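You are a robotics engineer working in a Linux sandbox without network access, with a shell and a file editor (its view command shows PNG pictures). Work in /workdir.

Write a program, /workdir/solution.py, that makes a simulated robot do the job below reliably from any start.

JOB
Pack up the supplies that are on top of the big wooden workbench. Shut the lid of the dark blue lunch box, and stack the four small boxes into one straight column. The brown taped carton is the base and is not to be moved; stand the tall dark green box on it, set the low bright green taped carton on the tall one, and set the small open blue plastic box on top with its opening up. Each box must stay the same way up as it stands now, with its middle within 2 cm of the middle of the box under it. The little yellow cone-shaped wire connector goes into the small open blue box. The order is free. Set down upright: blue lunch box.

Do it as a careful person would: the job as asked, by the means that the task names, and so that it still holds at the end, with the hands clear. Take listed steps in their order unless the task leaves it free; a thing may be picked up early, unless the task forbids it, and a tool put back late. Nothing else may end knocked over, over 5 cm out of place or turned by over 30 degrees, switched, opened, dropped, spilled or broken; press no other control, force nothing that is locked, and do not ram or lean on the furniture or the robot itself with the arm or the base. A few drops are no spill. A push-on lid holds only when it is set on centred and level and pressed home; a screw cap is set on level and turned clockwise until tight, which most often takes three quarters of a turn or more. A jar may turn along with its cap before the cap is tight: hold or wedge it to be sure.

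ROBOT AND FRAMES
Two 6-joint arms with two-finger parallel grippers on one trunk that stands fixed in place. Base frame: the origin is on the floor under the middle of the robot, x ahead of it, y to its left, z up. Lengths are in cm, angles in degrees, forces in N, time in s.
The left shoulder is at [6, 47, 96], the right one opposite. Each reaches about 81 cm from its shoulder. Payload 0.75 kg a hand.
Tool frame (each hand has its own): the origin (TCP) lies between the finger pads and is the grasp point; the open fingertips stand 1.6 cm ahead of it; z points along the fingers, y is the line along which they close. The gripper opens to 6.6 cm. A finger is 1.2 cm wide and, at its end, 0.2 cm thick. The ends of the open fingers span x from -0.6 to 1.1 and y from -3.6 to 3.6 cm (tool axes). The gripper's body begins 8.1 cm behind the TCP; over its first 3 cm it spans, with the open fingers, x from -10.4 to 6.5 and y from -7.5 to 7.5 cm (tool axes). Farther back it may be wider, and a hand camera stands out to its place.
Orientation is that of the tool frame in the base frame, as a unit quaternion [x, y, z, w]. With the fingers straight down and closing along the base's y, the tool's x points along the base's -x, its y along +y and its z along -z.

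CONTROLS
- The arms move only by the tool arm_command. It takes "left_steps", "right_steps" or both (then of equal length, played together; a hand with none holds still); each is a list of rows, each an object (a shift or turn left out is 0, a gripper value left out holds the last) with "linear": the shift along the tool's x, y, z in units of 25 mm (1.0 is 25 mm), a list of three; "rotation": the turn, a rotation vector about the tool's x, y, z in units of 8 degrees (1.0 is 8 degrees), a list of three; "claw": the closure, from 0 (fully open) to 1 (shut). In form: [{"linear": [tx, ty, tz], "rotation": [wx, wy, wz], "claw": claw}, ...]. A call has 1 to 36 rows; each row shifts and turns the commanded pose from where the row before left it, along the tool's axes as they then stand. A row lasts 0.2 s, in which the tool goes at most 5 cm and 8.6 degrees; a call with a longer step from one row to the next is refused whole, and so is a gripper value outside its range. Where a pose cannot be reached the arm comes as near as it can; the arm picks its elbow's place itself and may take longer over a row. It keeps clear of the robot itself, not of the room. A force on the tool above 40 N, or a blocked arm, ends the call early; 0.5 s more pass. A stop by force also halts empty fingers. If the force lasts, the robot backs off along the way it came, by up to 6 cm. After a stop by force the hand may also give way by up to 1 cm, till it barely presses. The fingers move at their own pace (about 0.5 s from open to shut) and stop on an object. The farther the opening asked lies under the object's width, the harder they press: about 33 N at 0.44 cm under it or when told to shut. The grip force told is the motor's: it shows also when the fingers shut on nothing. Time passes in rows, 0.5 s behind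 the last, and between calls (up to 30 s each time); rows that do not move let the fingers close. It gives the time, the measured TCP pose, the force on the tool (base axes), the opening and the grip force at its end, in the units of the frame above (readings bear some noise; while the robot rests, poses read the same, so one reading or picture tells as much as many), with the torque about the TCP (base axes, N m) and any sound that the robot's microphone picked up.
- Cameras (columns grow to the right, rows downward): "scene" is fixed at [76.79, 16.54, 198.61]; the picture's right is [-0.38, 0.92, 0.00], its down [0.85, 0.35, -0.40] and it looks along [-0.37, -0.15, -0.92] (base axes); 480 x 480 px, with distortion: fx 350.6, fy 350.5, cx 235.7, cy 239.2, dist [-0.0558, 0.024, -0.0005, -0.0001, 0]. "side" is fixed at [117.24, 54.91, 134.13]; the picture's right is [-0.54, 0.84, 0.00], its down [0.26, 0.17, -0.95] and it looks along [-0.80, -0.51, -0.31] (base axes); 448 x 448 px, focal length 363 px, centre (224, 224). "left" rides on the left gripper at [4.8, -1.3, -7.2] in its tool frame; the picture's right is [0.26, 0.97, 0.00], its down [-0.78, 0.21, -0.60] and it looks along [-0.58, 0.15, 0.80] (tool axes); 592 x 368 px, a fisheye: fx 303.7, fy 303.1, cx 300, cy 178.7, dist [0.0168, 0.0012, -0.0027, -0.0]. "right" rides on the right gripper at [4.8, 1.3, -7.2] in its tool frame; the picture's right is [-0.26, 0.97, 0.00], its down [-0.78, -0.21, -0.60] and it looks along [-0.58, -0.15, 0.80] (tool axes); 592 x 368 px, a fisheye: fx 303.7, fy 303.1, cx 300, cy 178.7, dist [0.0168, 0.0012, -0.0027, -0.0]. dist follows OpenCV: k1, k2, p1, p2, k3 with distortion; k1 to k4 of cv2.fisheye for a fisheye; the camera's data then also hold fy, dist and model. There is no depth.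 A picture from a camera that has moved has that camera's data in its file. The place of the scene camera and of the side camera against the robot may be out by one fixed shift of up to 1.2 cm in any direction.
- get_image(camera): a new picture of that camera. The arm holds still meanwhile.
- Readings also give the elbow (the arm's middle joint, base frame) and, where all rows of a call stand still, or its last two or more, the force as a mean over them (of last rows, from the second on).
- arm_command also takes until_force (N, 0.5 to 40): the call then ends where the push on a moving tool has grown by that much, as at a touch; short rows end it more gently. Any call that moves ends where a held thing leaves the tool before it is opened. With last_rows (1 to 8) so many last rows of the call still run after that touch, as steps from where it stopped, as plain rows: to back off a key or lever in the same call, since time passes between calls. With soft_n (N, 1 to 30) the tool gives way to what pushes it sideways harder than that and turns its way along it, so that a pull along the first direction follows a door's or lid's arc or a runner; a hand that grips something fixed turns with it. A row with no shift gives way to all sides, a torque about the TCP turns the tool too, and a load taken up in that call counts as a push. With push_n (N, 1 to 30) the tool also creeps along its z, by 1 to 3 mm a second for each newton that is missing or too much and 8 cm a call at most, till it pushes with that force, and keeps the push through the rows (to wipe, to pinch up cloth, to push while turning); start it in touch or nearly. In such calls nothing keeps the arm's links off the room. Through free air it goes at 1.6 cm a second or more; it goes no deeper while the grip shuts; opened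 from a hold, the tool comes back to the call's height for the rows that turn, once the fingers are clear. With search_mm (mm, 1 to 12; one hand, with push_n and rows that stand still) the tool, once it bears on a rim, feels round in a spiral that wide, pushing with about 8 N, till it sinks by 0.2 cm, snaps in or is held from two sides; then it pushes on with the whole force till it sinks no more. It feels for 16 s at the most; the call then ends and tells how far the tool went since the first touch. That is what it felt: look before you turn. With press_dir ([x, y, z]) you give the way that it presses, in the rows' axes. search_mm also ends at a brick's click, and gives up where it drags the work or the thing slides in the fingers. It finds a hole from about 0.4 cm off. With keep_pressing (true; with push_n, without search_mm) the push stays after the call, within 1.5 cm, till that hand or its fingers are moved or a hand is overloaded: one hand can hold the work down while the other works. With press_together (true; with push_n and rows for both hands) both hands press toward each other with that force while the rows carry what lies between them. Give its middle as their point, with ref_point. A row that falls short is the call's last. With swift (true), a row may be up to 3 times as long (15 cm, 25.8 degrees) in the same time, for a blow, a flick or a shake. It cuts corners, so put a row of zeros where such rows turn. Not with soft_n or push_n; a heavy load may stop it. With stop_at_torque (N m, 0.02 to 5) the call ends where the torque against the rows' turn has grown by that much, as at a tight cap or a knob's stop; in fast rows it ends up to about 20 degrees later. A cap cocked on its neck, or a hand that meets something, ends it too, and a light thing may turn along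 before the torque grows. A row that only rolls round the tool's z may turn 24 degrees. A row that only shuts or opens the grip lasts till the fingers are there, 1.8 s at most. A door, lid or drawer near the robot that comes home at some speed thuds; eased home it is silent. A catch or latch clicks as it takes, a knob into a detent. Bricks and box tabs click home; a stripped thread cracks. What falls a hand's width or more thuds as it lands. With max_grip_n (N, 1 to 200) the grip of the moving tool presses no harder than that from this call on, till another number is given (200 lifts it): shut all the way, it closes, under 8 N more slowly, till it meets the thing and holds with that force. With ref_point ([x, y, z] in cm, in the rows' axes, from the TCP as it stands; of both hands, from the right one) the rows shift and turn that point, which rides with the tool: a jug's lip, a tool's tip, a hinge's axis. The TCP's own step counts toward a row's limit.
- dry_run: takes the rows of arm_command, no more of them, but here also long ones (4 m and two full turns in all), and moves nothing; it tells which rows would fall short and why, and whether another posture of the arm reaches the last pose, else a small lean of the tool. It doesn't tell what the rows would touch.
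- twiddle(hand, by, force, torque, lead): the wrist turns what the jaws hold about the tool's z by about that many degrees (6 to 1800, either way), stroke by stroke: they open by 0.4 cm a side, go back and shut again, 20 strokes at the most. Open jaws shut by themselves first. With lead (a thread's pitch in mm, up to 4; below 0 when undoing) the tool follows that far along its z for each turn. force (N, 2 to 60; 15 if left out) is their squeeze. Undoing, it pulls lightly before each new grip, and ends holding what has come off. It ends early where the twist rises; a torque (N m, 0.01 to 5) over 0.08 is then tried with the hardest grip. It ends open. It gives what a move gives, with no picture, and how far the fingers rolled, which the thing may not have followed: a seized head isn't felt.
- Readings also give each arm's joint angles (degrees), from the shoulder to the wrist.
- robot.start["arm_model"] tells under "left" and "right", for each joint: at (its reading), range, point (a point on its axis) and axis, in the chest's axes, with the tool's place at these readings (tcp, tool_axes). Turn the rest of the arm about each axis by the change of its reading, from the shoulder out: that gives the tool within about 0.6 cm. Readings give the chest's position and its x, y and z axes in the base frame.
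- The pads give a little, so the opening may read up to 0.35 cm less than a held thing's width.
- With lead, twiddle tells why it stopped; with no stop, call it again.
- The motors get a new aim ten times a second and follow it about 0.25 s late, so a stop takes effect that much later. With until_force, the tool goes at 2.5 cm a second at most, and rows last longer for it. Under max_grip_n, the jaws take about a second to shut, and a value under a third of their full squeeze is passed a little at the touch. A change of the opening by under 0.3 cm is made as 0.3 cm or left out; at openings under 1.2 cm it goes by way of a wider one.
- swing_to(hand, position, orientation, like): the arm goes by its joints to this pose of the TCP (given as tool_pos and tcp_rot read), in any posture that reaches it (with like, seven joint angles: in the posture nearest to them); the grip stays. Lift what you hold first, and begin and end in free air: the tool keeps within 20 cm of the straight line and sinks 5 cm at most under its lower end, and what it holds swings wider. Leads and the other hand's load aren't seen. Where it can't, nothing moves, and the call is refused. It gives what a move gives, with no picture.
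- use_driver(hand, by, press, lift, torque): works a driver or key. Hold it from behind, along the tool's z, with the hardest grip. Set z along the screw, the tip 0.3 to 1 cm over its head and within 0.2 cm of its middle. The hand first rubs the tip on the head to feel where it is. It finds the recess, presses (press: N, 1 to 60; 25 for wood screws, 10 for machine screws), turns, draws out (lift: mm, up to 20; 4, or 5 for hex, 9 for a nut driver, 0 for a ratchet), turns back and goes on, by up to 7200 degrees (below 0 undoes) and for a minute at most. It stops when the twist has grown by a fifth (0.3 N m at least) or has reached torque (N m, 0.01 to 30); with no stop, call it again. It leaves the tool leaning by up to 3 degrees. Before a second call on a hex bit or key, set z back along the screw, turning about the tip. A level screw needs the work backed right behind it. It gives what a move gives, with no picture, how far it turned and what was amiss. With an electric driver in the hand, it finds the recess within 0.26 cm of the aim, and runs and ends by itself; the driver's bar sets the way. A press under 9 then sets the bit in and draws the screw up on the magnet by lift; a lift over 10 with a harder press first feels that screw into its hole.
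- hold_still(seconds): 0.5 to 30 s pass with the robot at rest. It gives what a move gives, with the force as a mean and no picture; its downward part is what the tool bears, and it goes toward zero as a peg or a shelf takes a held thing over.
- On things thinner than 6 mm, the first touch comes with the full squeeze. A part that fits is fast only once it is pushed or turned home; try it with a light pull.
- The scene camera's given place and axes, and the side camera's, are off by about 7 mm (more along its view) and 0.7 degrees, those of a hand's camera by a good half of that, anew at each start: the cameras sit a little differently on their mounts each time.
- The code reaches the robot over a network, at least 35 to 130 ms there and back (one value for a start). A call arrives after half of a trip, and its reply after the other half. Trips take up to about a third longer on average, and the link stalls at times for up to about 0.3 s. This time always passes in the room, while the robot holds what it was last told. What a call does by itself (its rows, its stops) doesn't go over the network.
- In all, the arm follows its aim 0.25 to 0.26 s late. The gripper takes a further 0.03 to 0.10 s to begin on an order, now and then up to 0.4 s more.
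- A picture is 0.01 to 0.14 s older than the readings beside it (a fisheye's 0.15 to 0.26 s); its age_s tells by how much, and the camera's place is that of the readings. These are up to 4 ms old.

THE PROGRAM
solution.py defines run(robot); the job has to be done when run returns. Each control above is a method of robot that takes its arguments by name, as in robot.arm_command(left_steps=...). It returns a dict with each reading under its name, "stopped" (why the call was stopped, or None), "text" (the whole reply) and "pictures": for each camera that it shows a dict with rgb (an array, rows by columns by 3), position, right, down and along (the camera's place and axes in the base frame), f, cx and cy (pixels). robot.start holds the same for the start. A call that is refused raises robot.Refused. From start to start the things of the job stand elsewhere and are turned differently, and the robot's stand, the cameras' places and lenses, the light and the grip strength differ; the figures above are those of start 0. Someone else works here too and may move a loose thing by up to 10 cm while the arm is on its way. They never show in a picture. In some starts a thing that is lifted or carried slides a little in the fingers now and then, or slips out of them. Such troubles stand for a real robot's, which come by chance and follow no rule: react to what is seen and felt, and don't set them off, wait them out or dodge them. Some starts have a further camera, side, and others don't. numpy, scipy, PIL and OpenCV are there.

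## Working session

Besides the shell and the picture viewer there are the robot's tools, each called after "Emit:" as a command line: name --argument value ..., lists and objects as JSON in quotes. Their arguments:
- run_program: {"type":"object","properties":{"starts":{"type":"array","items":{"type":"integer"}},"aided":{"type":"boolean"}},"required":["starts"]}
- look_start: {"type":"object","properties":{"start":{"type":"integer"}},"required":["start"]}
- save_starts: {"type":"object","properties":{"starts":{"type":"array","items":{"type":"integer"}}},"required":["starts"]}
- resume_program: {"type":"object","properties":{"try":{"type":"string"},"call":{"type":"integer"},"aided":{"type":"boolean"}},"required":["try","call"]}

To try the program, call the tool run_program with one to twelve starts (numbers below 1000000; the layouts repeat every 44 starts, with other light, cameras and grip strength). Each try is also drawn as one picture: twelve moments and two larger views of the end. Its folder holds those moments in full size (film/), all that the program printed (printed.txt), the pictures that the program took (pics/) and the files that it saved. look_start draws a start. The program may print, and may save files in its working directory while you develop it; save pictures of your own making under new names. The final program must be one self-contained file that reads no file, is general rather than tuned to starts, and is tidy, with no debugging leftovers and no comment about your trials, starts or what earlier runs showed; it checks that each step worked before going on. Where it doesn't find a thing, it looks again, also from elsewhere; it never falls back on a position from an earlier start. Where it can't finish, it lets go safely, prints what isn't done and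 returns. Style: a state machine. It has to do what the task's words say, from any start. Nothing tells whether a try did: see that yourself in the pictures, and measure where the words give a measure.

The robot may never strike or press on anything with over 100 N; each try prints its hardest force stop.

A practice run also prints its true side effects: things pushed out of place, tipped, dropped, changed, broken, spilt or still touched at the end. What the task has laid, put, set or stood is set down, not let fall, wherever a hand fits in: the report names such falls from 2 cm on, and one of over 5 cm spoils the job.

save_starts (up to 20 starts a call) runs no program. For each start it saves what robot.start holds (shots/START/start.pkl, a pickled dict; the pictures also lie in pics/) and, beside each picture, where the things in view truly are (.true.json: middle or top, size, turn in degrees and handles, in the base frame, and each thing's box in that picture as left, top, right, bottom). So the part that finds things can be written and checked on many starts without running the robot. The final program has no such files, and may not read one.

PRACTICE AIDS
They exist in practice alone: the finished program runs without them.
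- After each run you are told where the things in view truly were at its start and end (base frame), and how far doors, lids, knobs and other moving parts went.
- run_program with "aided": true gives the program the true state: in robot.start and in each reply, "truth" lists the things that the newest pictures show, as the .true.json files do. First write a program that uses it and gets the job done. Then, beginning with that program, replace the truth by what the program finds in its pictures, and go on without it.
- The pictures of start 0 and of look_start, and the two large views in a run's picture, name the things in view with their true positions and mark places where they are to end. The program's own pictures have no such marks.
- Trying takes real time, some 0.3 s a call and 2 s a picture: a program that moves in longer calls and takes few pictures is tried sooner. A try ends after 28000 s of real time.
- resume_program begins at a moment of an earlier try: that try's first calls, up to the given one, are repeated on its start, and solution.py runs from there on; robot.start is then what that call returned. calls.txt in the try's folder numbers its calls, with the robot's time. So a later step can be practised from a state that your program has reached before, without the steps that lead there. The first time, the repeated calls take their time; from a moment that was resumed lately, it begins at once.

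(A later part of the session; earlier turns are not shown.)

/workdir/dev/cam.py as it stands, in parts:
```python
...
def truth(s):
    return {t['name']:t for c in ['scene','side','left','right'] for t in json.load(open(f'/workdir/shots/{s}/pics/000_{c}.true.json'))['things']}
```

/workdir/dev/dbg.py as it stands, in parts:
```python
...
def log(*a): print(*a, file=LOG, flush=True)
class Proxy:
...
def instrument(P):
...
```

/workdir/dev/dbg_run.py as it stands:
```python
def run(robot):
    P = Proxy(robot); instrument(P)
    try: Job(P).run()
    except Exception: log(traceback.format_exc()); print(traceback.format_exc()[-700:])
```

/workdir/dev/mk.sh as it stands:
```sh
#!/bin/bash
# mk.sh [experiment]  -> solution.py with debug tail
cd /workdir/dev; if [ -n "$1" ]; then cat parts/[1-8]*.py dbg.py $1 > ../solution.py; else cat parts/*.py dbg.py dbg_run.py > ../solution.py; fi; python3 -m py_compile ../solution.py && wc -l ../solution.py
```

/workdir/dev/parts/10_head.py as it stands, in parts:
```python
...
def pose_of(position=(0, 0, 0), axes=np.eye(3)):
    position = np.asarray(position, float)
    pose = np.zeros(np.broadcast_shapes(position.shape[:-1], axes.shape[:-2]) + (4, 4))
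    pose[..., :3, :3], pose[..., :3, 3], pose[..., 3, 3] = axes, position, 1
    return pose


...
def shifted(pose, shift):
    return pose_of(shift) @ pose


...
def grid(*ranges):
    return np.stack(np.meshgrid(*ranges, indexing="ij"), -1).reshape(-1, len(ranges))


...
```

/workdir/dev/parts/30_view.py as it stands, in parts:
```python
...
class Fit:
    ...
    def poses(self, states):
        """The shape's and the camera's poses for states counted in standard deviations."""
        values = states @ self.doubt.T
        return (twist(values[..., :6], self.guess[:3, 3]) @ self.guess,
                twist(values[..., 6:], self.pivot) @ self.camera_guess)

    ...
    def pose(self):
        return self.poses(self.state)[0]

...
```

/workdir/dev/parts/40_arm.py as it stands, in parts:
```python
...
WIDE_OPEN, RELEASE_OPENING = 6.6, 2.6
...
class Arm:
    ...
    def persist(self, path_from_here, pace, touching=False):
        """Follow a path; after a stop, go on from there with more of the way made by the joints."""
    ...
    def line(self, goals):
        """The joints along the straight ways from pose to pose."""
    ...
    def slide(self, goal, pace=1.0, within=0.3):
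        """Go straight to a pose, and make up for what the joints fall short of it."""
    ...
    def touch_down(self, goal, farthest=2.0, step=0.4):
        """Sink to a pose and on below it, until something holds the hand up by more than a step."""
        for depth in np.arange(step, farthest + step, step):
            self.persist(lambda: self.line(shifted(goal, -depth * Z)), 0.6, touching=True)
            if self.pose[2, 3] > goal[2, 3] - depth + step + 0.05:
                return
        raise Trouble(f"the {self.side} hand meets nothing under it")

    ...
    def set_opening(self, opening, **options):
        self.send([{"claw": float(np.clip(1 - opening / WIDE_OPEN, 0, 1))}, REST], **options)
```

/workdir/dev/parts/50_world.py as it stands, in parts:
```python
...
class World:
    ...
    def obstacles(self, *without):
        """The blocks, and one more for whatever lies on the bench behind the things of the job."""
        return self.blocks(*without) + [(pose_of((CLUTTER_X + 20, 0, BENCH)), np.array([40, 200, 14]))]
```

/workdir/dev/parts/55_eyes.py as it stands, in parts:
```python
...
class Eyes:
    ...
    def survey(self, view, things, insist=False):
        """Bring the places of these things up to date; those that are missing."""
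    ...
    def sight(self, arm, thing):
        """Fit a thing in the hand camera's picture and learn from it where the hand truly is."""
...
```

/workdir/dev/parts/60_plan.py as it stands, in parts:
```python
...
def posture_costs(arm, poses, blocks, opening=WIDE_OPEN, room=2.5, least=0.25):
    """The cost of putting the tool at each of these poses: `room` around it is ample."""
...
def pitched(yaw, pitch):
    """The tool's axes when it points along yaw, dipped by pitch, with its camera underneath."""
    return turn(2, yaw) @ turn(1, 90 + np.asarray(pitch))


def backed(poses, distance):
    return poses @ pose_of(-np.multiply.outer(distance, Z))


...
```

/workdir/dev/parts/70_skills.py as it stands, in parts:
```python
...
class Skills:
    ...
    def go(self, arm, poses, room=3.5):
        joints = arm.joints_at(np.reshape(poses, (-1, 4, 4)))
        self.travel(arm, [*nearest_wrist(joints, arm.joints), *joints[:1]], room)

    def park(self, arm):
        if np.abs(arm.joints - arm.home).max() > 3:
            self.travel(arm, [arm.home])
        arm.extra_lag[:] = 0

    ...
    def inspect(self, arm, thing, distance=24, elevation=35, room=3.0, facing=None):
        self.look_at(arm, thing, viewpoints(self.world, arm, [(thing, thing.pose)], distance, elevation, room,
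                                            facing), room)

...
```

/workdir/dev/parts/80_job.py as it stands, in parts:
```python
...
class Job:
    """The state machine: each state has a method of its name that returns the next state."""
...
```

View /workdir/dev/a.png

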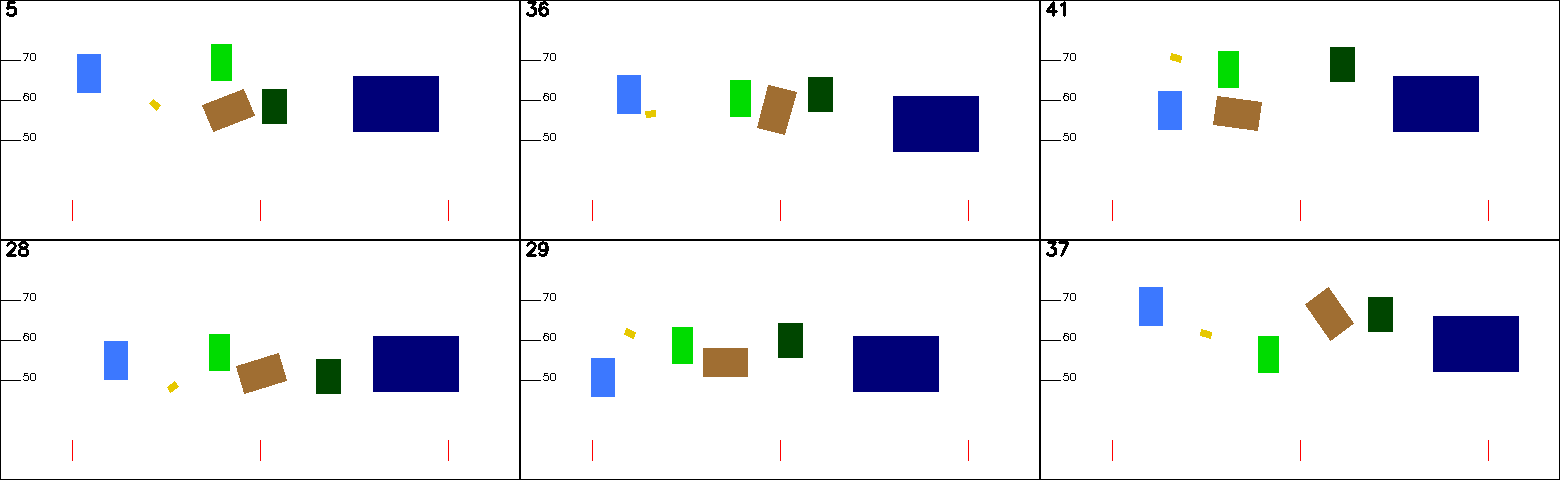

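```bash
cd /workdir/dev; cat > x6.py <<'EOF'
def run(robot):
    P = Proxy(robot); instrument(P)
    try:
        j = Job(P); j.survey(); w = j.world; arm = w.arms[0]; sk = j.skills; box = w.low_box
        sk.inspect(arm, box, distance=36, elevation=45, room=7)
        for opening, shift, press in ((3.0, (0, 5, 0), 0.9), (0, (-2, 4, 0), 0.9), (3.0, (-4, 0, 0), 1.4)):
            arm.set_opening(WIDE_OPEN); sk.inspect(arm, box); t0 = dict(P.truth['box of brads'])
            yaw, pitch = grid([0, -15, -30], [30, 35, 40, 45, 50]).T
            axes = pitched(yaw, pitch); poses = pose_of(box.middle + 2 * Z - axes @ np.array([.8, 0, 1.6]), axes)
            c = posture_costs(arm, poses, w.obstacles(box), opening) + np.abs(yaw) / 30; p = poses[c.argmin()]; log('== drag', yaw[c.argmin()], pitch[c.argmin()], c.min())
            sk.go(arm, shifted(backed(p, 3), 2 * Z)); j.eyes.sight(arm, box); arm.set_opening(opening, max_grip_n=10); arm.slide(shifted(p, 1.2 * Z))
            arm.touch_down(p, 2.5, 0.5); z = arm.pose[2, 3]
            arm.persist(lambda g=shifted(arm.pose, np.array(shift) - press * Z), h=shifted(arm.pose, -press * Z): arm.line([h, g]), 0.8, touching=True)
            arm.slide(shifted(arm.pose, 3 * Z), within=1.5)
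            sk.park(arm); j.survey(); t1 = P.truth['box of brads']; log('== moved', np.array(t1['centre']) - t0['centre'], t0['yaw'], t1['yaw'], t1.get('tilt'))
    except Exception: log(traceback.format_exc())
EOF
./mk.sh x6.py
```

```text
2052 ../solution.py
```

Emit:
run_program --starts '[5]' --aided true

```text
start 5: the program ran to its end; ended at 13 s after 11 calls; force stops 0; side effects: none; picture: runs/018_start5/film.png
truly, at the start (base frame, cm): lunch box lid middle [47.8, -34.0, 101.0], turned to 105.0 degrees (shut 0.0, open 105.0); screw box middle [58.5, -3.6, 97.5], turned 0.0 degrees; box of cabinet screws middle [57.4, 7.9, 93.0], turned 112.0 degrees; box of brads middle [69.3, 9.7, 92.0], turned 0.0 degrees; wall box middle [66.7, 42.8, 93.5], turned 0.0 degrees; wire connector middle [58.8, 26.2, 91.2], turned 49.0 degrees; lunch box middle [59.0, -34.0, 92.1], turned 90.0 degrees
truly, at the end (base frame, cm): lunch box lid middle [47.8, -34.0, 101.0], turned to 105.0 degrees (shut 0.0, open 105.0); screw box middle [58.5, -3.6, 97.5], turned 0.0 degrees; box of cabinet screws middle [57.4, 7.9, 93.0], turned 112.0 degrees; box of brads middle [69.3, 9.7, 92.0], turned 0.0 degrees; wall box middle [66.7, 42.8, 93.5], turned 0.0 degrees; wire connector middle [58.8, 26.2, 91.2], turned 49.0 degrees
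truly, parts that move: lunch box lid turns from 0 (shut) to 105 (open) degrees: 105 at the start, 105 to 105 on the way, 105 at the end
```

```bash
cd /workdir; ls; ls runs; tail -40 runs/018_start5/log.txt; cat runs/018_start5/printed.txt | tail -30
```

```text
__pycache__
dev
pics
runs
shots
solution.py
start0
004_start0
005_start10
006_start10
007_start10
007_start18
007_start27
007_start3
008_start38
009_start38
010_start38
011_start27
012_start0
013_start25
014_start25
014_start7
015_start0
015_start7
016_start0
017_start0
017_start26
017_start28
017_start7
018_start5
===== SURVEY cpu 0
  #1 t1 r swing_to [ 30.09 -46.99 115.84] q [  0 -19  91   0 109   0] F [3 0 1] w 6.61 0.0   
  #2 t3 r 8 [ 31.05 -51.4  122.02] q [-10 -25  85   0 100   0] F [ 3  1 -5] w 6.61 0.0   
    follow miss [-0.14  0.04  0.09 -0.25 -0.45  0.22] dq [ 0.14 -0.49  0.28 -0.13 -0.28 -0.15] moved [-10.   -5.7  -5.7  -0.   -8.9  -0.2]
  #3 t4 l swing_to [ 26.31  12.36 119.22] q [ 60  19  37   0 124  60] F [  7 -13  13] w 6.61 0.0   
  #4 t5 l swing_to [ 26.4   12.48 119.18] q [ 59  19  37   0 124  60] F [ 12 -22  19] w 6.61 0.0   
  #5 t6 l swing_to [ 30.02  16.65 120.3 ] q [ 52  14  42   0 122  53] F [ 13 -17  18] w 6.61 0.0   
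  #6 t7 l swing_to [ 32.89  21.31 121.23] q [ 44   9  48   0 119  46] F [ 13 -13  18] w 6.61 0.0   
  #7 t8 l swing_to [ 34.84  26.22 121.85] q [ 36   4  54   0 116  39] F [ 14 -11  16] w 6.61 0.0   
  #8 t9 l swing_to [ 35.93  31.21 122.35] q [ 28  -1  59   0 113  32] F [13 -7 16] w 6.61 0.0   
  #9 t10 l swing_to [ 36.22  33.66 122.56] q [ 24  -4  62   0 112  29] F [12 -6 14] w 6.61 0.0   
  #10 t13 l 15 [ 31.16  51.52 122.07] q [-10 -25  85   0 100   0] F [ 9 -1 10] w 6.61 0.1   
    follow miss [-0.03  0.08  0.14 -0.07 -0.09  0.12] dq [ 0.3   0.06 -0.33 -0.15  0.2   0.11] moved [ 69.6 -44.   48.    0.1 -24.4  59.6]
  #11 pic scene
Traceback (most recent call last):
  File "solution.py", line 2040, in run
    j = Job(P); j.survey(); w = j.world; arm = w.arms[0]; sk = j.skills; box = w.low_box
                ~~~~~~~~^^
  File "solution.py", line 1989, in new
    r = old(self, *a, **k)
  File "solution.py", line 1844, in survey
    self.missing = self.eyes.survey(self.eyes.picture("scene"), self.world.standing())
                                    ~~~~~~~~~~~~~~~~~^^^^^^^^^
  File "solution.py", line 1004, in picture
    arm.read(reply)
    ~~~~~~~~^^^^^^^
  File "solution.py", line 664, in read
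    axes = Rotation.from_quat(reply[f"{self.side}_tcp_rot"]).as_matrix()
                              ~~~~~^^^^^^^^^^^^^^^^^^^^^^^^
KeyError: 'left_tcp_rot'
```

```bash
cd /workdir/dev; ls; wc -l parts/*.py; cat mk.sh; cat x6.py; cat dbg.py dbg_run.py
```

```text
a.png
a1.py
a2.py
a3.py
a4.py
a5.py
a6.py
a7.py
a8.py
b.png
b1.py
b2.py
b3.py
b4.py
b5.py
b6.py
b7.py
b8.py
b9.py
c.png
c1.py
c2.py
c3.py
c4.py
c5.py
cam.py
core0.py
cstat.py
dbg.py
dbg_run.py
e1.py
e2.py
e3.py
e4.py
ed.py
f1.py
g1.py
g2.py
g7.py
kin.py
lay.py
lg.sh
m1.png
m2.png
m3.png
mk.sh
mont.py
p0.txt
p1.txt
parts
parts_v1
pm.py
summ.py
td.py
vis.py
x1.py
x2.py
x3.py
x4.py
x5.py
x6.py
z1.png
zoom.py
  116 parts/10_head.py
   14 parts/15_paint.py
  149 parts/20_shapes.py
  281 parts/30_view.py
  318 parts/40_arm.py
  107 parts/50_world.py
  184 parts/55_eyes.py
  292 parts/60_plan.py
  109 parts/65_route.py
  225 parts/70_skills.py
  154 parts/80_job.py
 1949 total
#!/bin/bash
# mk.sh [experiment]  -> solution.py with debug tail
cd /workdir/dev; if [ -n "$1" ]; then cat parts/[1-8]*.py dbg.py $1 > ../solution.py; else cat parts/*.py dbg.py dbg_run.py > ../solution.py; fi; python3 -m py_compile ../solution.py && wc -l ../solution.py
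def run(robot):
    P = Proxy(robot); instrument(P)
    try:
        j = Job(P); j.survey(); w = j.world; arm = w.arms[0]; sk = j.skills; box = w.low_box
        sk.inspect(arm, box, distance=36, elevation=45, room=7)
        for opening, shift, press in ((3.0, (0, 5, 0), 0.9), (0, (-2, 4, 0), 0.9), (3.0, (-4, 0, 0), 1.4)):
            arm.set_opening(WIDE_OPEN); sk.inspect(arm, box); t0 = dict(P.truth['box of brads'])
            yaw, pitch = grid([0, -15, -30], [30, 35, 40, 45, 50]).T
            axes = pitched(yaw, pitch); poses = pose_of(box.middle + 2 * Z - axes @ np.array([.8, 0, 1.6]), axes)
            c = posture_costs(arm, poses, w.obstacles(box), opening) + np.abs(yaw) / 30; p = poses[c.argmin()]; log('== drag', yaw[c.argmin()], pitch[c.argmin()], c.min())
            sk.go(arm, shifted(backed(p, 3), 2 * Z)); j.eyes.sight(arm, box); arm.set_opening(opening, max_grip_n=10); arm.slide(shifted(p, 1.2 * Z))
            arm.touch_down(p, 2.5, 0.5); z = arm.pose[2, 3]
            arm.persist(lambda g=shifted(arm.pose, np.array(shift) - press * Z), h=shifted(arm.pose, -press * Z): arm.line([h, g]), 0.8, touching=True)
            arm.slide(shifted(arm.pose, 3 * Z), within=1.5)
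            sk.park(arm); j.survey(); t1 = P.truth['box of brads']; log('== moved', np.array(t1['centre']) - t0['centre'], t0['yaw'], t1['yaw'], t1.get('tilt'))
    except Exception: log(traceback.format_exc())


# ---- debug tail
import pickle, time, traceback
np.set_printoptions(linewidth=200, suppress=True, precision=2)
NAMES = {'brown carton': 'box of cabinet screws', 'tall dark green box': 'screw box', 'bright green carton': 'box of brads',
         'open blue box': 'wall box', 'wire connector': 'wire connector', 'lunch box': 'lunch box'}
LOG = open('log.txt', 'w')
def log(*a): print(*a, file=LOG, flush=True)
class Proxy:
    def __init__(s, robot): s.r = robot; s.start = robot.start; s.Refused = robot.Refused; s.n = 0; s.calls = [('start', {}, robot.start)]; s.truth = {}; s.seen(robot.start); s.pic = 0
    def seen(s, o):
        for t in o.get('truth', []) or []:
            if t['centre'][0] < 78 or t['name'] != 'wire connector': s.truth[t['name']] = t
    def __getattr__(s, n):
        def f(**k):
            o = getattr(s.r, n)(**k); s.n += 1; s.seen(o)
            if n != 'get_image':
                h = k.get('hand') or ('left' if 'left_steps' in k else 'right')
                extra = [l for l in o['text'].split('\n') if not l.startswith(('stops so far', 'stopped in', 'left_', 'right_', 'chest', 'time_s', 'left joints', 'right joints', 'truth'))]
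                log('  #%d t%.0f %s %s' % (s.n, o['time_s'], h[0], len(k.get(h + '_steps', [])) or n), np.array(o[h + '_tool_pos']), 'q', np.delete(o[h + '_joint angles'], 2).round().astype(int),
                    'F', np.round(o[h + '_ft_force']).astype(int), 'w', o[h + '_gripper_width'], o[h + '_finger_force'], {a: b for a, b in k.items() if n == 'arm_command' and 'steps' not in a} or '', o['stopped'] or '', str(extra)[:300] if extra else '')
            else: s.pic += 1; log('  #%d pic %s' % (s.n, k['camera']))
            return o
        return f
FITS = []
def drawfit(im, f, col=(255, 0, 255)):
    rel = f.relative(f.state); eye = inverse(rel)[:3, 3]
    for e in f.shape.edges:
        m, h = e.middle, e.half
        if max((eye - m) @ a for a in e.faces) > 0:
            uv = f.view.pixels(carry(rel, m + np.linspace(-1, 1, 9)[:, None] * h))
            if np.abs(uv).max() < 3000: cv2.polylines(im, [(uv * 8).astype(np.int32)], False, col, 1, cv2.LINE_AA, 3)
def instrument(P):
    import copy
    def wrapm(cls, name, after=None, before=None):
        old = getattr(cls, name)
        def new(self, *a, **k):
            if before: before(self, *a, **k)
            r = old(self, *a, **k)
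            if after: after(self, r, *a, **k)
            return r
        setattr(cls, name, new)
    def init_after(f, r, *a, **k): f.made = (P.n, f.view.pose.copy(), f.view.open.copy() if f.view.fisheye else None)
    wrapm(Fit, '__init__', init_after)
    def polish_after(f, r, *a, **k):
        if not f.view.fisheye or len(f.shape.edges) == 6 and f.outline <= .9: return
        im = getattr(f.view, 'im', None)
        if im is None: im = f.view.im = (f.view.rgb * (0.7 + 0.3 * f.view.open[..., None])).astype(np.uint8); f.view.k = 0
        drawfit(im, f, (255, 0, 255) if sound(f) else (255, 0, 0)); f.view.k += 1
        txt = '#%d f%.2f s%.2f o%.2f x%.1f' % (P.n, f.fill, f.shown, f.outline, norm(f.state))
        cv2.putText(im, txt, (3, 368 - 16 * f.view.k + 10), 0, 0.5, (0, 0, 0), 3); cv2.putText(im, txt, (3, 368 - 16 * f.view.k + 10), 0, 0.5, (255, 255, 0), 1)
        cv2.imwrite('fit%03d.jpg' % P.n, im[..., ::-1])
        log('    fit', f.shape.size, txt, 'pose', f.pose[:3, 3], 'yaw%.1f lean%.1f' % (heading(f.pose[:3, 0]), lean(f.pose)), 'cam', (f.state @ f.doubt.T)[6:])
        if DUMP: pickle.dump(dict(rgb=f.view.rgb.astype(np.uint8), view={k: getattr(f.view, k) for k in ('focal', 'centre', 'fisheye', 'distortion')}, pose=f.made[1], open=f.made[2] > .5, size=f.shape.size, guess=f.guess, doubt=f.doubt, pivot=f.pivot, blocks=f.blocks, balls=f.balls, state=f.state), open('fit%03d_%d.pkl' % (P.n, f.view.k), 'wb'))
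    wrapm(Fit, 'polish', lambda f, r, *a: len(f.shape.edges) == 6 and polish_after(f, r)); wrapm(Fit, 'solve', lambda f, r: polish_after(r, r))
    def follow_after(arm, r, path, *a, **k): log('    follow miss', between(arm.pose_at(path[-1]), arm.pose), 'dq', arm.joints - path[-1], 'moved', (path[-1] - path[0]).round(1))
    wrapm(Arm, 'follow', follow_after)
    def tr(name):
        t = P.truth.get(NAMES[name]); return '' if not t else 'truth %s yaw %s tilt %s' % (t['centre'], t.get('yaw'), t.get('tilt'))
    def survey_after(e, r, *a, **k):
        for t in a[1]: log('    survey', t.name, None if t.pose is None else (t.middle, round(float(heading(t.pose[:3, 0])))), tr(t.name))
        log('    missing', [t.name for t in r])
    wrapm(Eyes, 'survey', survey_after)
    def spilt_after(e, r, view):
        box = e.world.open_box; mouth = grid(*[cells(l - 1, 0.2) for l in box.size[:2]], [box.size[2] / 2]); red, green, blue = view.sample(view.rgb, view.pixels(carry(inverse(view.pose) @ box.pose, mouth))[None])[0].T
        log('    == spilt', r, 'count', ((blue < 0.85 * green - 2) & (red < 90)).sum(), tr('wire connector'), tr('open blue box'))
    wrapm(Eyes, 'spilt', spilt_after)
    wrapm(Skills, 'measure_pile', lambda s, r: [log('    == pile', b.name, s.world.offset(b), tr(b.name)) for b in s.world.pile[1:]])
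    wrapm(Eyes, 'sight', lambda e, r, arm, thing, *a, **k: log('    sight', arm.side, thing.name, 'OK' if r else 'FAIL', 'err', arm.error, 'rel', (inverse(thing.pose) @ arm.pose)[:3, 3], tr(thing.name)))
    def tdesc(s, t): log('==', t.arm.side, t.thing.name, 'pitch %.0f' % np.degrees(np.arcsin(-t.grasp.poses[2, 2])), t.grasp.poses[:3, 3], 'gate %.1f' % t.grasp.gates, None if t.place is None else (t.place[:3, 3], round(float(heading(t.place[:3, 0])))), t.support and t.support.name)
    wrapm(Skills, 'pick', before=tdesc)
    W = {}
    def g_after(e, now, w, box, prior):
        ref = e.world.under(box); a, b = P.truth.get(NAMES[box.name]), P.truth.get(NAMES[ref.name])
        ray = now[:3, 3] - (w.pose @ w.mount)[:3, 3]; h = ray * [1, 1, 0] / norm(ray[:2]); B = np.array([h, np.cross(Z, h), Z])
        er = None if not a or not b else [B @ ((p[:3, 3] - ref.middle) - (np.array(a['centre']) - b['centre'])) for p in (prior, W['seen'], now)]
        log('    watch', 'off', e.world.offset(box) + now[:3, 3] - box.middle, 'lean %.1f' % lean(now), 'd%.0f el%.0f' % (norm(ray), -np.degrees(np.arcsin(ray[2] / norm(ray)))), *([] if er is None else ['ERR prior', er[0], 'seen', er[1], 'fused', er[2], 'tilt', a.get('tilt')]))
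    wrapm(Eyes, 'measure', lambda e, r, *a: W.update(seen=r)); wrapm(Eyes, 'gauge', g_after)
    wrapm(Arm, 'touch_down', lambda arm, r, goal, *a, **k: log('    == touched at %.1f above goal' % (arm.pose[2, 3] - goal[2, 3]), a))
    for st in State:
        if hasattr(Job, st.name.lower()): wrapm(Job, st.name.lower(), before=lambda j, n=st.name: log('=====', n, 'cpu %.0f' % time.process_time()))
    oldinit = Trouble.__init__
    def ti(s, *a): oldinit(s, *a); log('!!!!', *a)
    Trouble.__init__ = ti
    return wrapm
DUMP = True
def run(robot):
    P = Proxy(robot); instrument(P)
    try: Job(P).run()
    except Exception: log(traceback.format_exc()); print(traceback.format_exc()[-700:])
```

```bash
cd /workdir/dev; cat parts/10_head.py parts/15_paint.py parts/20_shapes.py
```

```text
"""Shut the lunch box, put the wire connector into the open box and stack the four boxes.

The scene camera gives the layout. A hand's own camera lines its fingers up with what it grips,
and the other hand's camera watches each box on to the column. Boxes that the stacking arm
cannot reach are passed to it by way of the bench.

Lengths are in cm, angles in degrees, forces in N. A pose is a 4 x 4 matrix in the base frame.
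"""
import contextlib
import copy
import itertools
from collections import Counter
from dataclasses import dataclass
from enum import Enum, IntEnum, auto

import cv2
import numpy as np
from scipy.linalg import block_diag
from scipy.spatial.transform import Rotation

BENCH = 90.0
WORK_AREA = ((40.0, 82.0), (-64.0, 66.0))
CLUTTER_X = 77.0
X, Y, Z = np.eye(3)
RANDOM = np.random.default_rng(0)


class Trouble(Exception):
    """A step did not work out."""


class Stopped(Trouble):
    """The robot ended a move early."""


# ---------------------------------------------------------------------------------- geometry

def turn(axis, degrees):
    """Rotation matrices about axis 0, 1 or 2."""
    angle = np.radians(np.asarray(degrees, float))
    i, j = (axis + 1) % 3, (axis + 2) % 3
    matrix = np.zeros(angle.shape + (3, 3))
    matrix[..., axis, axis] = 1
    matrix[..., i, i] = matrix[..., j, j] = np.cos(angle)
    matrix[..., j, i], matrix[..., i, j] = np.sin(angle), -np.sin(angle)
    return matrix


def pose_of(position=(0, 0, 0), axes=np.eye(3)):
    position = np.asarray(position, float)
    pose = np.zeros(np.broadcast_shapes(position.shape[:-1], axes.shape[:-2]) + (4, 4))
    pose[..., :3, :3], pose[..., :3, 3], pose[..., 3, 3] = axes, position, 1
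    return pose


def inverse(pose):
    axes = np.swapaxes(pose[..., :3, :3], -1, -2)
    return pose_of(-(axes @ pose[..., :3, 3:])[..., 0], axes)


def carry(pose, points):
    """Points given in a pose's frame, in the frame around it."""
    return points @ np.swapaxes(pose[..., :3, :3], -1, -2) + pose[..., None, :3, 3]


def shifted(pose, shift):
    return pose_of(shift) @ pose


def twist(values, pivot):
    """The motion by a shift and a rotation vector (six values) about a pivot."""
    axes = Rotation.from_rotvec(values[..., 3:].reshape(-1, 3), degrees=True).as_matrix()
    axes = axes.reshape(values.shape[:-1] + (3, 3))
    return pose_of(values[..., :3] + pivot - axes @ pivot, axes)


def between(start, end):
    """The shift and the rotation vector, in base axes, from one pose to another."""
    turned = Rotation.from_matrix(end[:3, :3] @ start[:3, :3].T).as_rotvec(degrees=True)
    return np.r_[end[:3, 3] - start[:3, 3], turned]


def wrap(angle, period=360):
    return (angle + period / 2) % period - period / 2


def heading(vector):
    return np.degrees(np.arctan2(vector[..., 1], vector[..., 0]))


def lean(pose):
    return np.degrees(np.arccos(np.clip(pose[..., 2, 2], -1, 1)))


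def norm(vectors):
    return np.sqrt((np.asarray(vectors) ** 2).sum(-1))


def grid(*ranges):
    return np.stack(np.meshgrid(*ranges, indexing="ij"), -1).reshape(-1, len(ranges))


def cells(length, spacing):
    """The middles of equal cells that fill a length centred on zero."""
    count = max(1, round(length / spacing))
    return (np.arange(count) + 0.5) * length / count - length / 2


def resampled(rows, places, new_places):
    return np.transpose([np.interp(new_places, places, column) for column in rows.T])


def ramp(values, zero, one):
    return np.clip((values - zero) / (one - zero), 0, 1)


class Paint(IntEnum):
    BLUE = 0
    NAVY = 1
    GREEN = 2
    DARK = 3
    YELLOW = 4
    BROWN = 5
    TAPE = 6
    GREEN_SIDE = 7
    BROWN_SIDE = 8
    DARK_SIDE = 9
    FINGER = 10


# ------------------------------------------------------------------------------------ shapes

@dataclass
class Edge:
    """A straight edge, where two faces meet or where two paints meet on one face."""
    middle: np.ndarray
    half: np.ndarray
    faces: tuple
    paint: Paint
    inward: np.ndarray
    radius: float = 0.0
    crease_shift: np.ndarray = 0.0


class Shape:
    """What a camera sees of a thing: small coloured patches of its surface, and its edges."""

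    def __init__(self, size):
        self.size = np.array(size, float)
        self.points, self.normals = np.zeros((0, 3)), np.zeros((0, 3))
        self.areas, self.paints = np.zeros(0), np.zeros(0, int)
        self.edges = []

    def add_patches(self, points, normals, area, paints):
        count = len(points)
        self.points = np.r_[self.points, points]
        self.normals = np.r_[self.normals, np.broadcast_to(normals, (count, 3))]
        self.areas = np.r_[self.areas, np.broadcast_to(area, count)]
        self.paints = np.r_[self.paints, np.broadcast_to(paints, count)]

    def add_block(self, size, paint_at, spacing, pose=np.eye(4)):
        """The six faces of a block; paint_at(points, normal) tells their colours."""
        size = np.array(size, float)
        for axis, side in itertools.product(range(3), (-1, 1)):
            ranges = [cells(length, spacing) for length in size]
            ranges[axis] = [side * size[axis] / 2]
            points, normal = grid(*ranges), side * np.eye(3)[axis]
            self.add_patches(carry(pose, points), pose[:3, :3] @ normal,
                             size.prod() / size[axis] / len(points), paint_at(points, normal))

    def add_prism(self, ring, height, paint, spacing, pose, taper=1.0):
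        """A solid on a convex ring of floor points; its top is the ring shrunk to `taper`."""
        low, high = carry(pose, ring), carry(pose, ring * taper + Z * height)
        axis, foot, head = pose[:3, 2], low.mean(0), high.mean(0)
        sides = np.cross(np.roll(low, -1, 0) - low, high - low)
        normals = sides / norm(sides)[:, None]
        for i, j in zip(range(-1, len(ring) - 1), range(len(ring))):
            length = norm(low[j] - low[i])
            for near, far, normal in (((low[i], low[j]), (high[i], high[j]), normals[i]),
                                      ((low[i], low[j]), (foot, foot), -axis),
                                      ((high[i], high[j]), (head, head), axis)):
                depth = norm(np.cross(far[0] - near[0], near[1] - near[0])) / norm(near[1] - near[0])
                u, v = grid(cells(1, spacing / length) + 0.5, cells(1, spacing / depth) + 0.5).T[..., None]
                points = (1 - v) * (near[0] + u * (near[1] - near[0])) + v * (far[0] + u * (far[1] - far[0]))
                widths = (1 - v[:, 0]) * norm(near[1] - near[0]) + v[:, 0] * norm(far[1] - far[0])
                self.add_patches(points, normal, widths * depth / len(points), paint)
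            for a, b, other, radius in ((low[i], low[j], -axis, 0), (high[i], high[j], axis, 0),
                                        (low[j], high[j], normals[j], 1e-6)):
                self.edges.append(Edge((a + b) / 2, (b - a) / 2, (normals[i], other), paint,
                                       -normals[i] - other, radius))

    def add_outline(self, paint, corner=0.0, wall=0.0):
        """The twelve edges; upright ones may be rounded, and an open top has walls."""
        for axis, a, b in itertools.product(range(3), (-1, 1), (-1, 1)):
            along, first, second = np.roll(np.eye(3), -axis, 0) * [[1], [a], [b]]
            outward = first + second
            self.edges.append(Edge(outward * self.size / 2, along * (self.size / 2 - corner),
                                   (first, second), paint, -outward, corner * (axis == 2),
                                   -wall * (outward - Z) * (outward[2] > 0)))


def plain_box(size, paint, side_paint, corner, wall=0.0):
    shape = Shape(size)
    shape.add_block(size, lambda points, normal: paint if normal[2] else side_paint, 0.7)
    shape.add_outline(side_paint, corner, wall)
    return shape


def taped_carton(size, paint, labelled, tape_width, tape_drop):
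    """Tape runs along the top and down both ends; either long side may bear the label."""
    length, _, height = size

    def paint_at(points, normal):
        taped = (np.abs(points[:, 1]) < tape_width / 2) & (points[:, 2] > height / 2 - tape_drop)
        return np.where(taped, Paint.TAPE, labelled if normal[1] else paint)

    shape = Shape(size)
    shape.add_block(size, paint_at, 0.55)
    shape.add_outline(paint)
    for side in (-1, 1):
        across = side * Y * tape_width / 2
        shape.edges.append(Edge(across + Z * height / 2, X * length / 2, (Z,), paint, side * Y))
        for end in (-X, X):
            middle = end * length / 2 + across + Z * (height - tape_drop) / 2
            shape.edges.append(Edge(middle, Z * tape_drop / 2, (end,), paint, side * Y))
        middle = side * X * length / 2 + Z * (height / 2 - tape_drop)
        shape.edges.append(Edge(middle, Y * tape_width / 2, (side * X,), paint, -Z))
    return shape


def rounded(length, width, radius, steps):
    """The ring of floor points of a rectangle with round corners, anticlockwise."""
    return np.array([turn(2, 90 * corner + angle) @ X * radius
                     + np.sign(turn(2, 90 * corner + 45) @ X) * [length / 2 - radius, width / 2 - radius, 0]
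                     for corner in range(4) for angle in cells(90, 90 / steps) + 45])


def winged_cone(lying_towards=None):
    """The connector, on its wide end or on its side with its tip towards a heading."""
    shape, frame = Shape((2.4, 1.5, 2.4)), np.eye(4)
    if lying_towards is not None:
        frame = pose_of(-0.6 * Z, turn(2, lying_towards) @ turn(1, 98) @ turn(2, 90))
    shape.add_prism(rounded(1.5, 1.5, 0.75, 3), 2.4, Paint.YELLOW, 0.2, frame @ pose_of(-1.2 * Z), 0.55)
    for side in (-1, 1):
        shape.add_block((0.52, 0.2, 1.0), lambda points, normal: Paint.YELLOW, 0.2,
                        frame @ pose_of((side * 0.94, 0, -0.45)))
    return shape


def fingertips(opening):
    """The outline of the fingers' ends as the hand's own camera sees it, in the tool frame."""
    shape = Shape((2.6, opening, 2.8))
    for side in (-1, 1):
        corners = (np.array([(1.39, 1.31, -1.2), (0.81, 0.16, 1.6), (0.81, 0, 1.6), (-0.17, 0, 1.6),
                             (-1.18, 0.28, -1.2)]) + Y * opening / 2) * [1, side, 1]
        shape.add_patches(corners.mean(0)[None], X - Z, 1.0, Paint.FINGER)
        for a, b in corners[[(0, 1), (2, 3), (3, 4)], :]:
            shape.edges.append(Edge((a + b) / 2, (b - a) / 2, (X - Z,), Paint.FINGER,
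                                    corners.mean(0) - (a + b) / 2))
    return shape


LUNCH_BOX_SIZE = np.array([13.9, 21.1, 4.3])
LID_THICKNESS = 2.4
HINGE = np.array([-7.1, 0.0, 2.25])


def lid_pose(angle):
    """The lid's frame in the lunch box's: its origin is the middle of the lid's underside."""
    return pose_of(HINGE, turn(1, -angle)) @ pose_of(-HINGE * X)


def lunch_box(angle):
    shape = Shape(LUNCH_BOX_SIZE)
    ring = rounded(*LUNCH_BOX_SIZE[:2], 2.2, 2)
    shape.add_prism(ring, LUNCH_BOX_SIZE[2], Paint.NAVY, 1.2, pose_of(LUNCH_BOX_SIZE * Z / 2, turn(0, 180)), 0.9)
    shape.add_prism(ring, LID_THICKNESS, Paint.NAVY, 1.2, lid_pose(angle), 0.92)
    return shape
```

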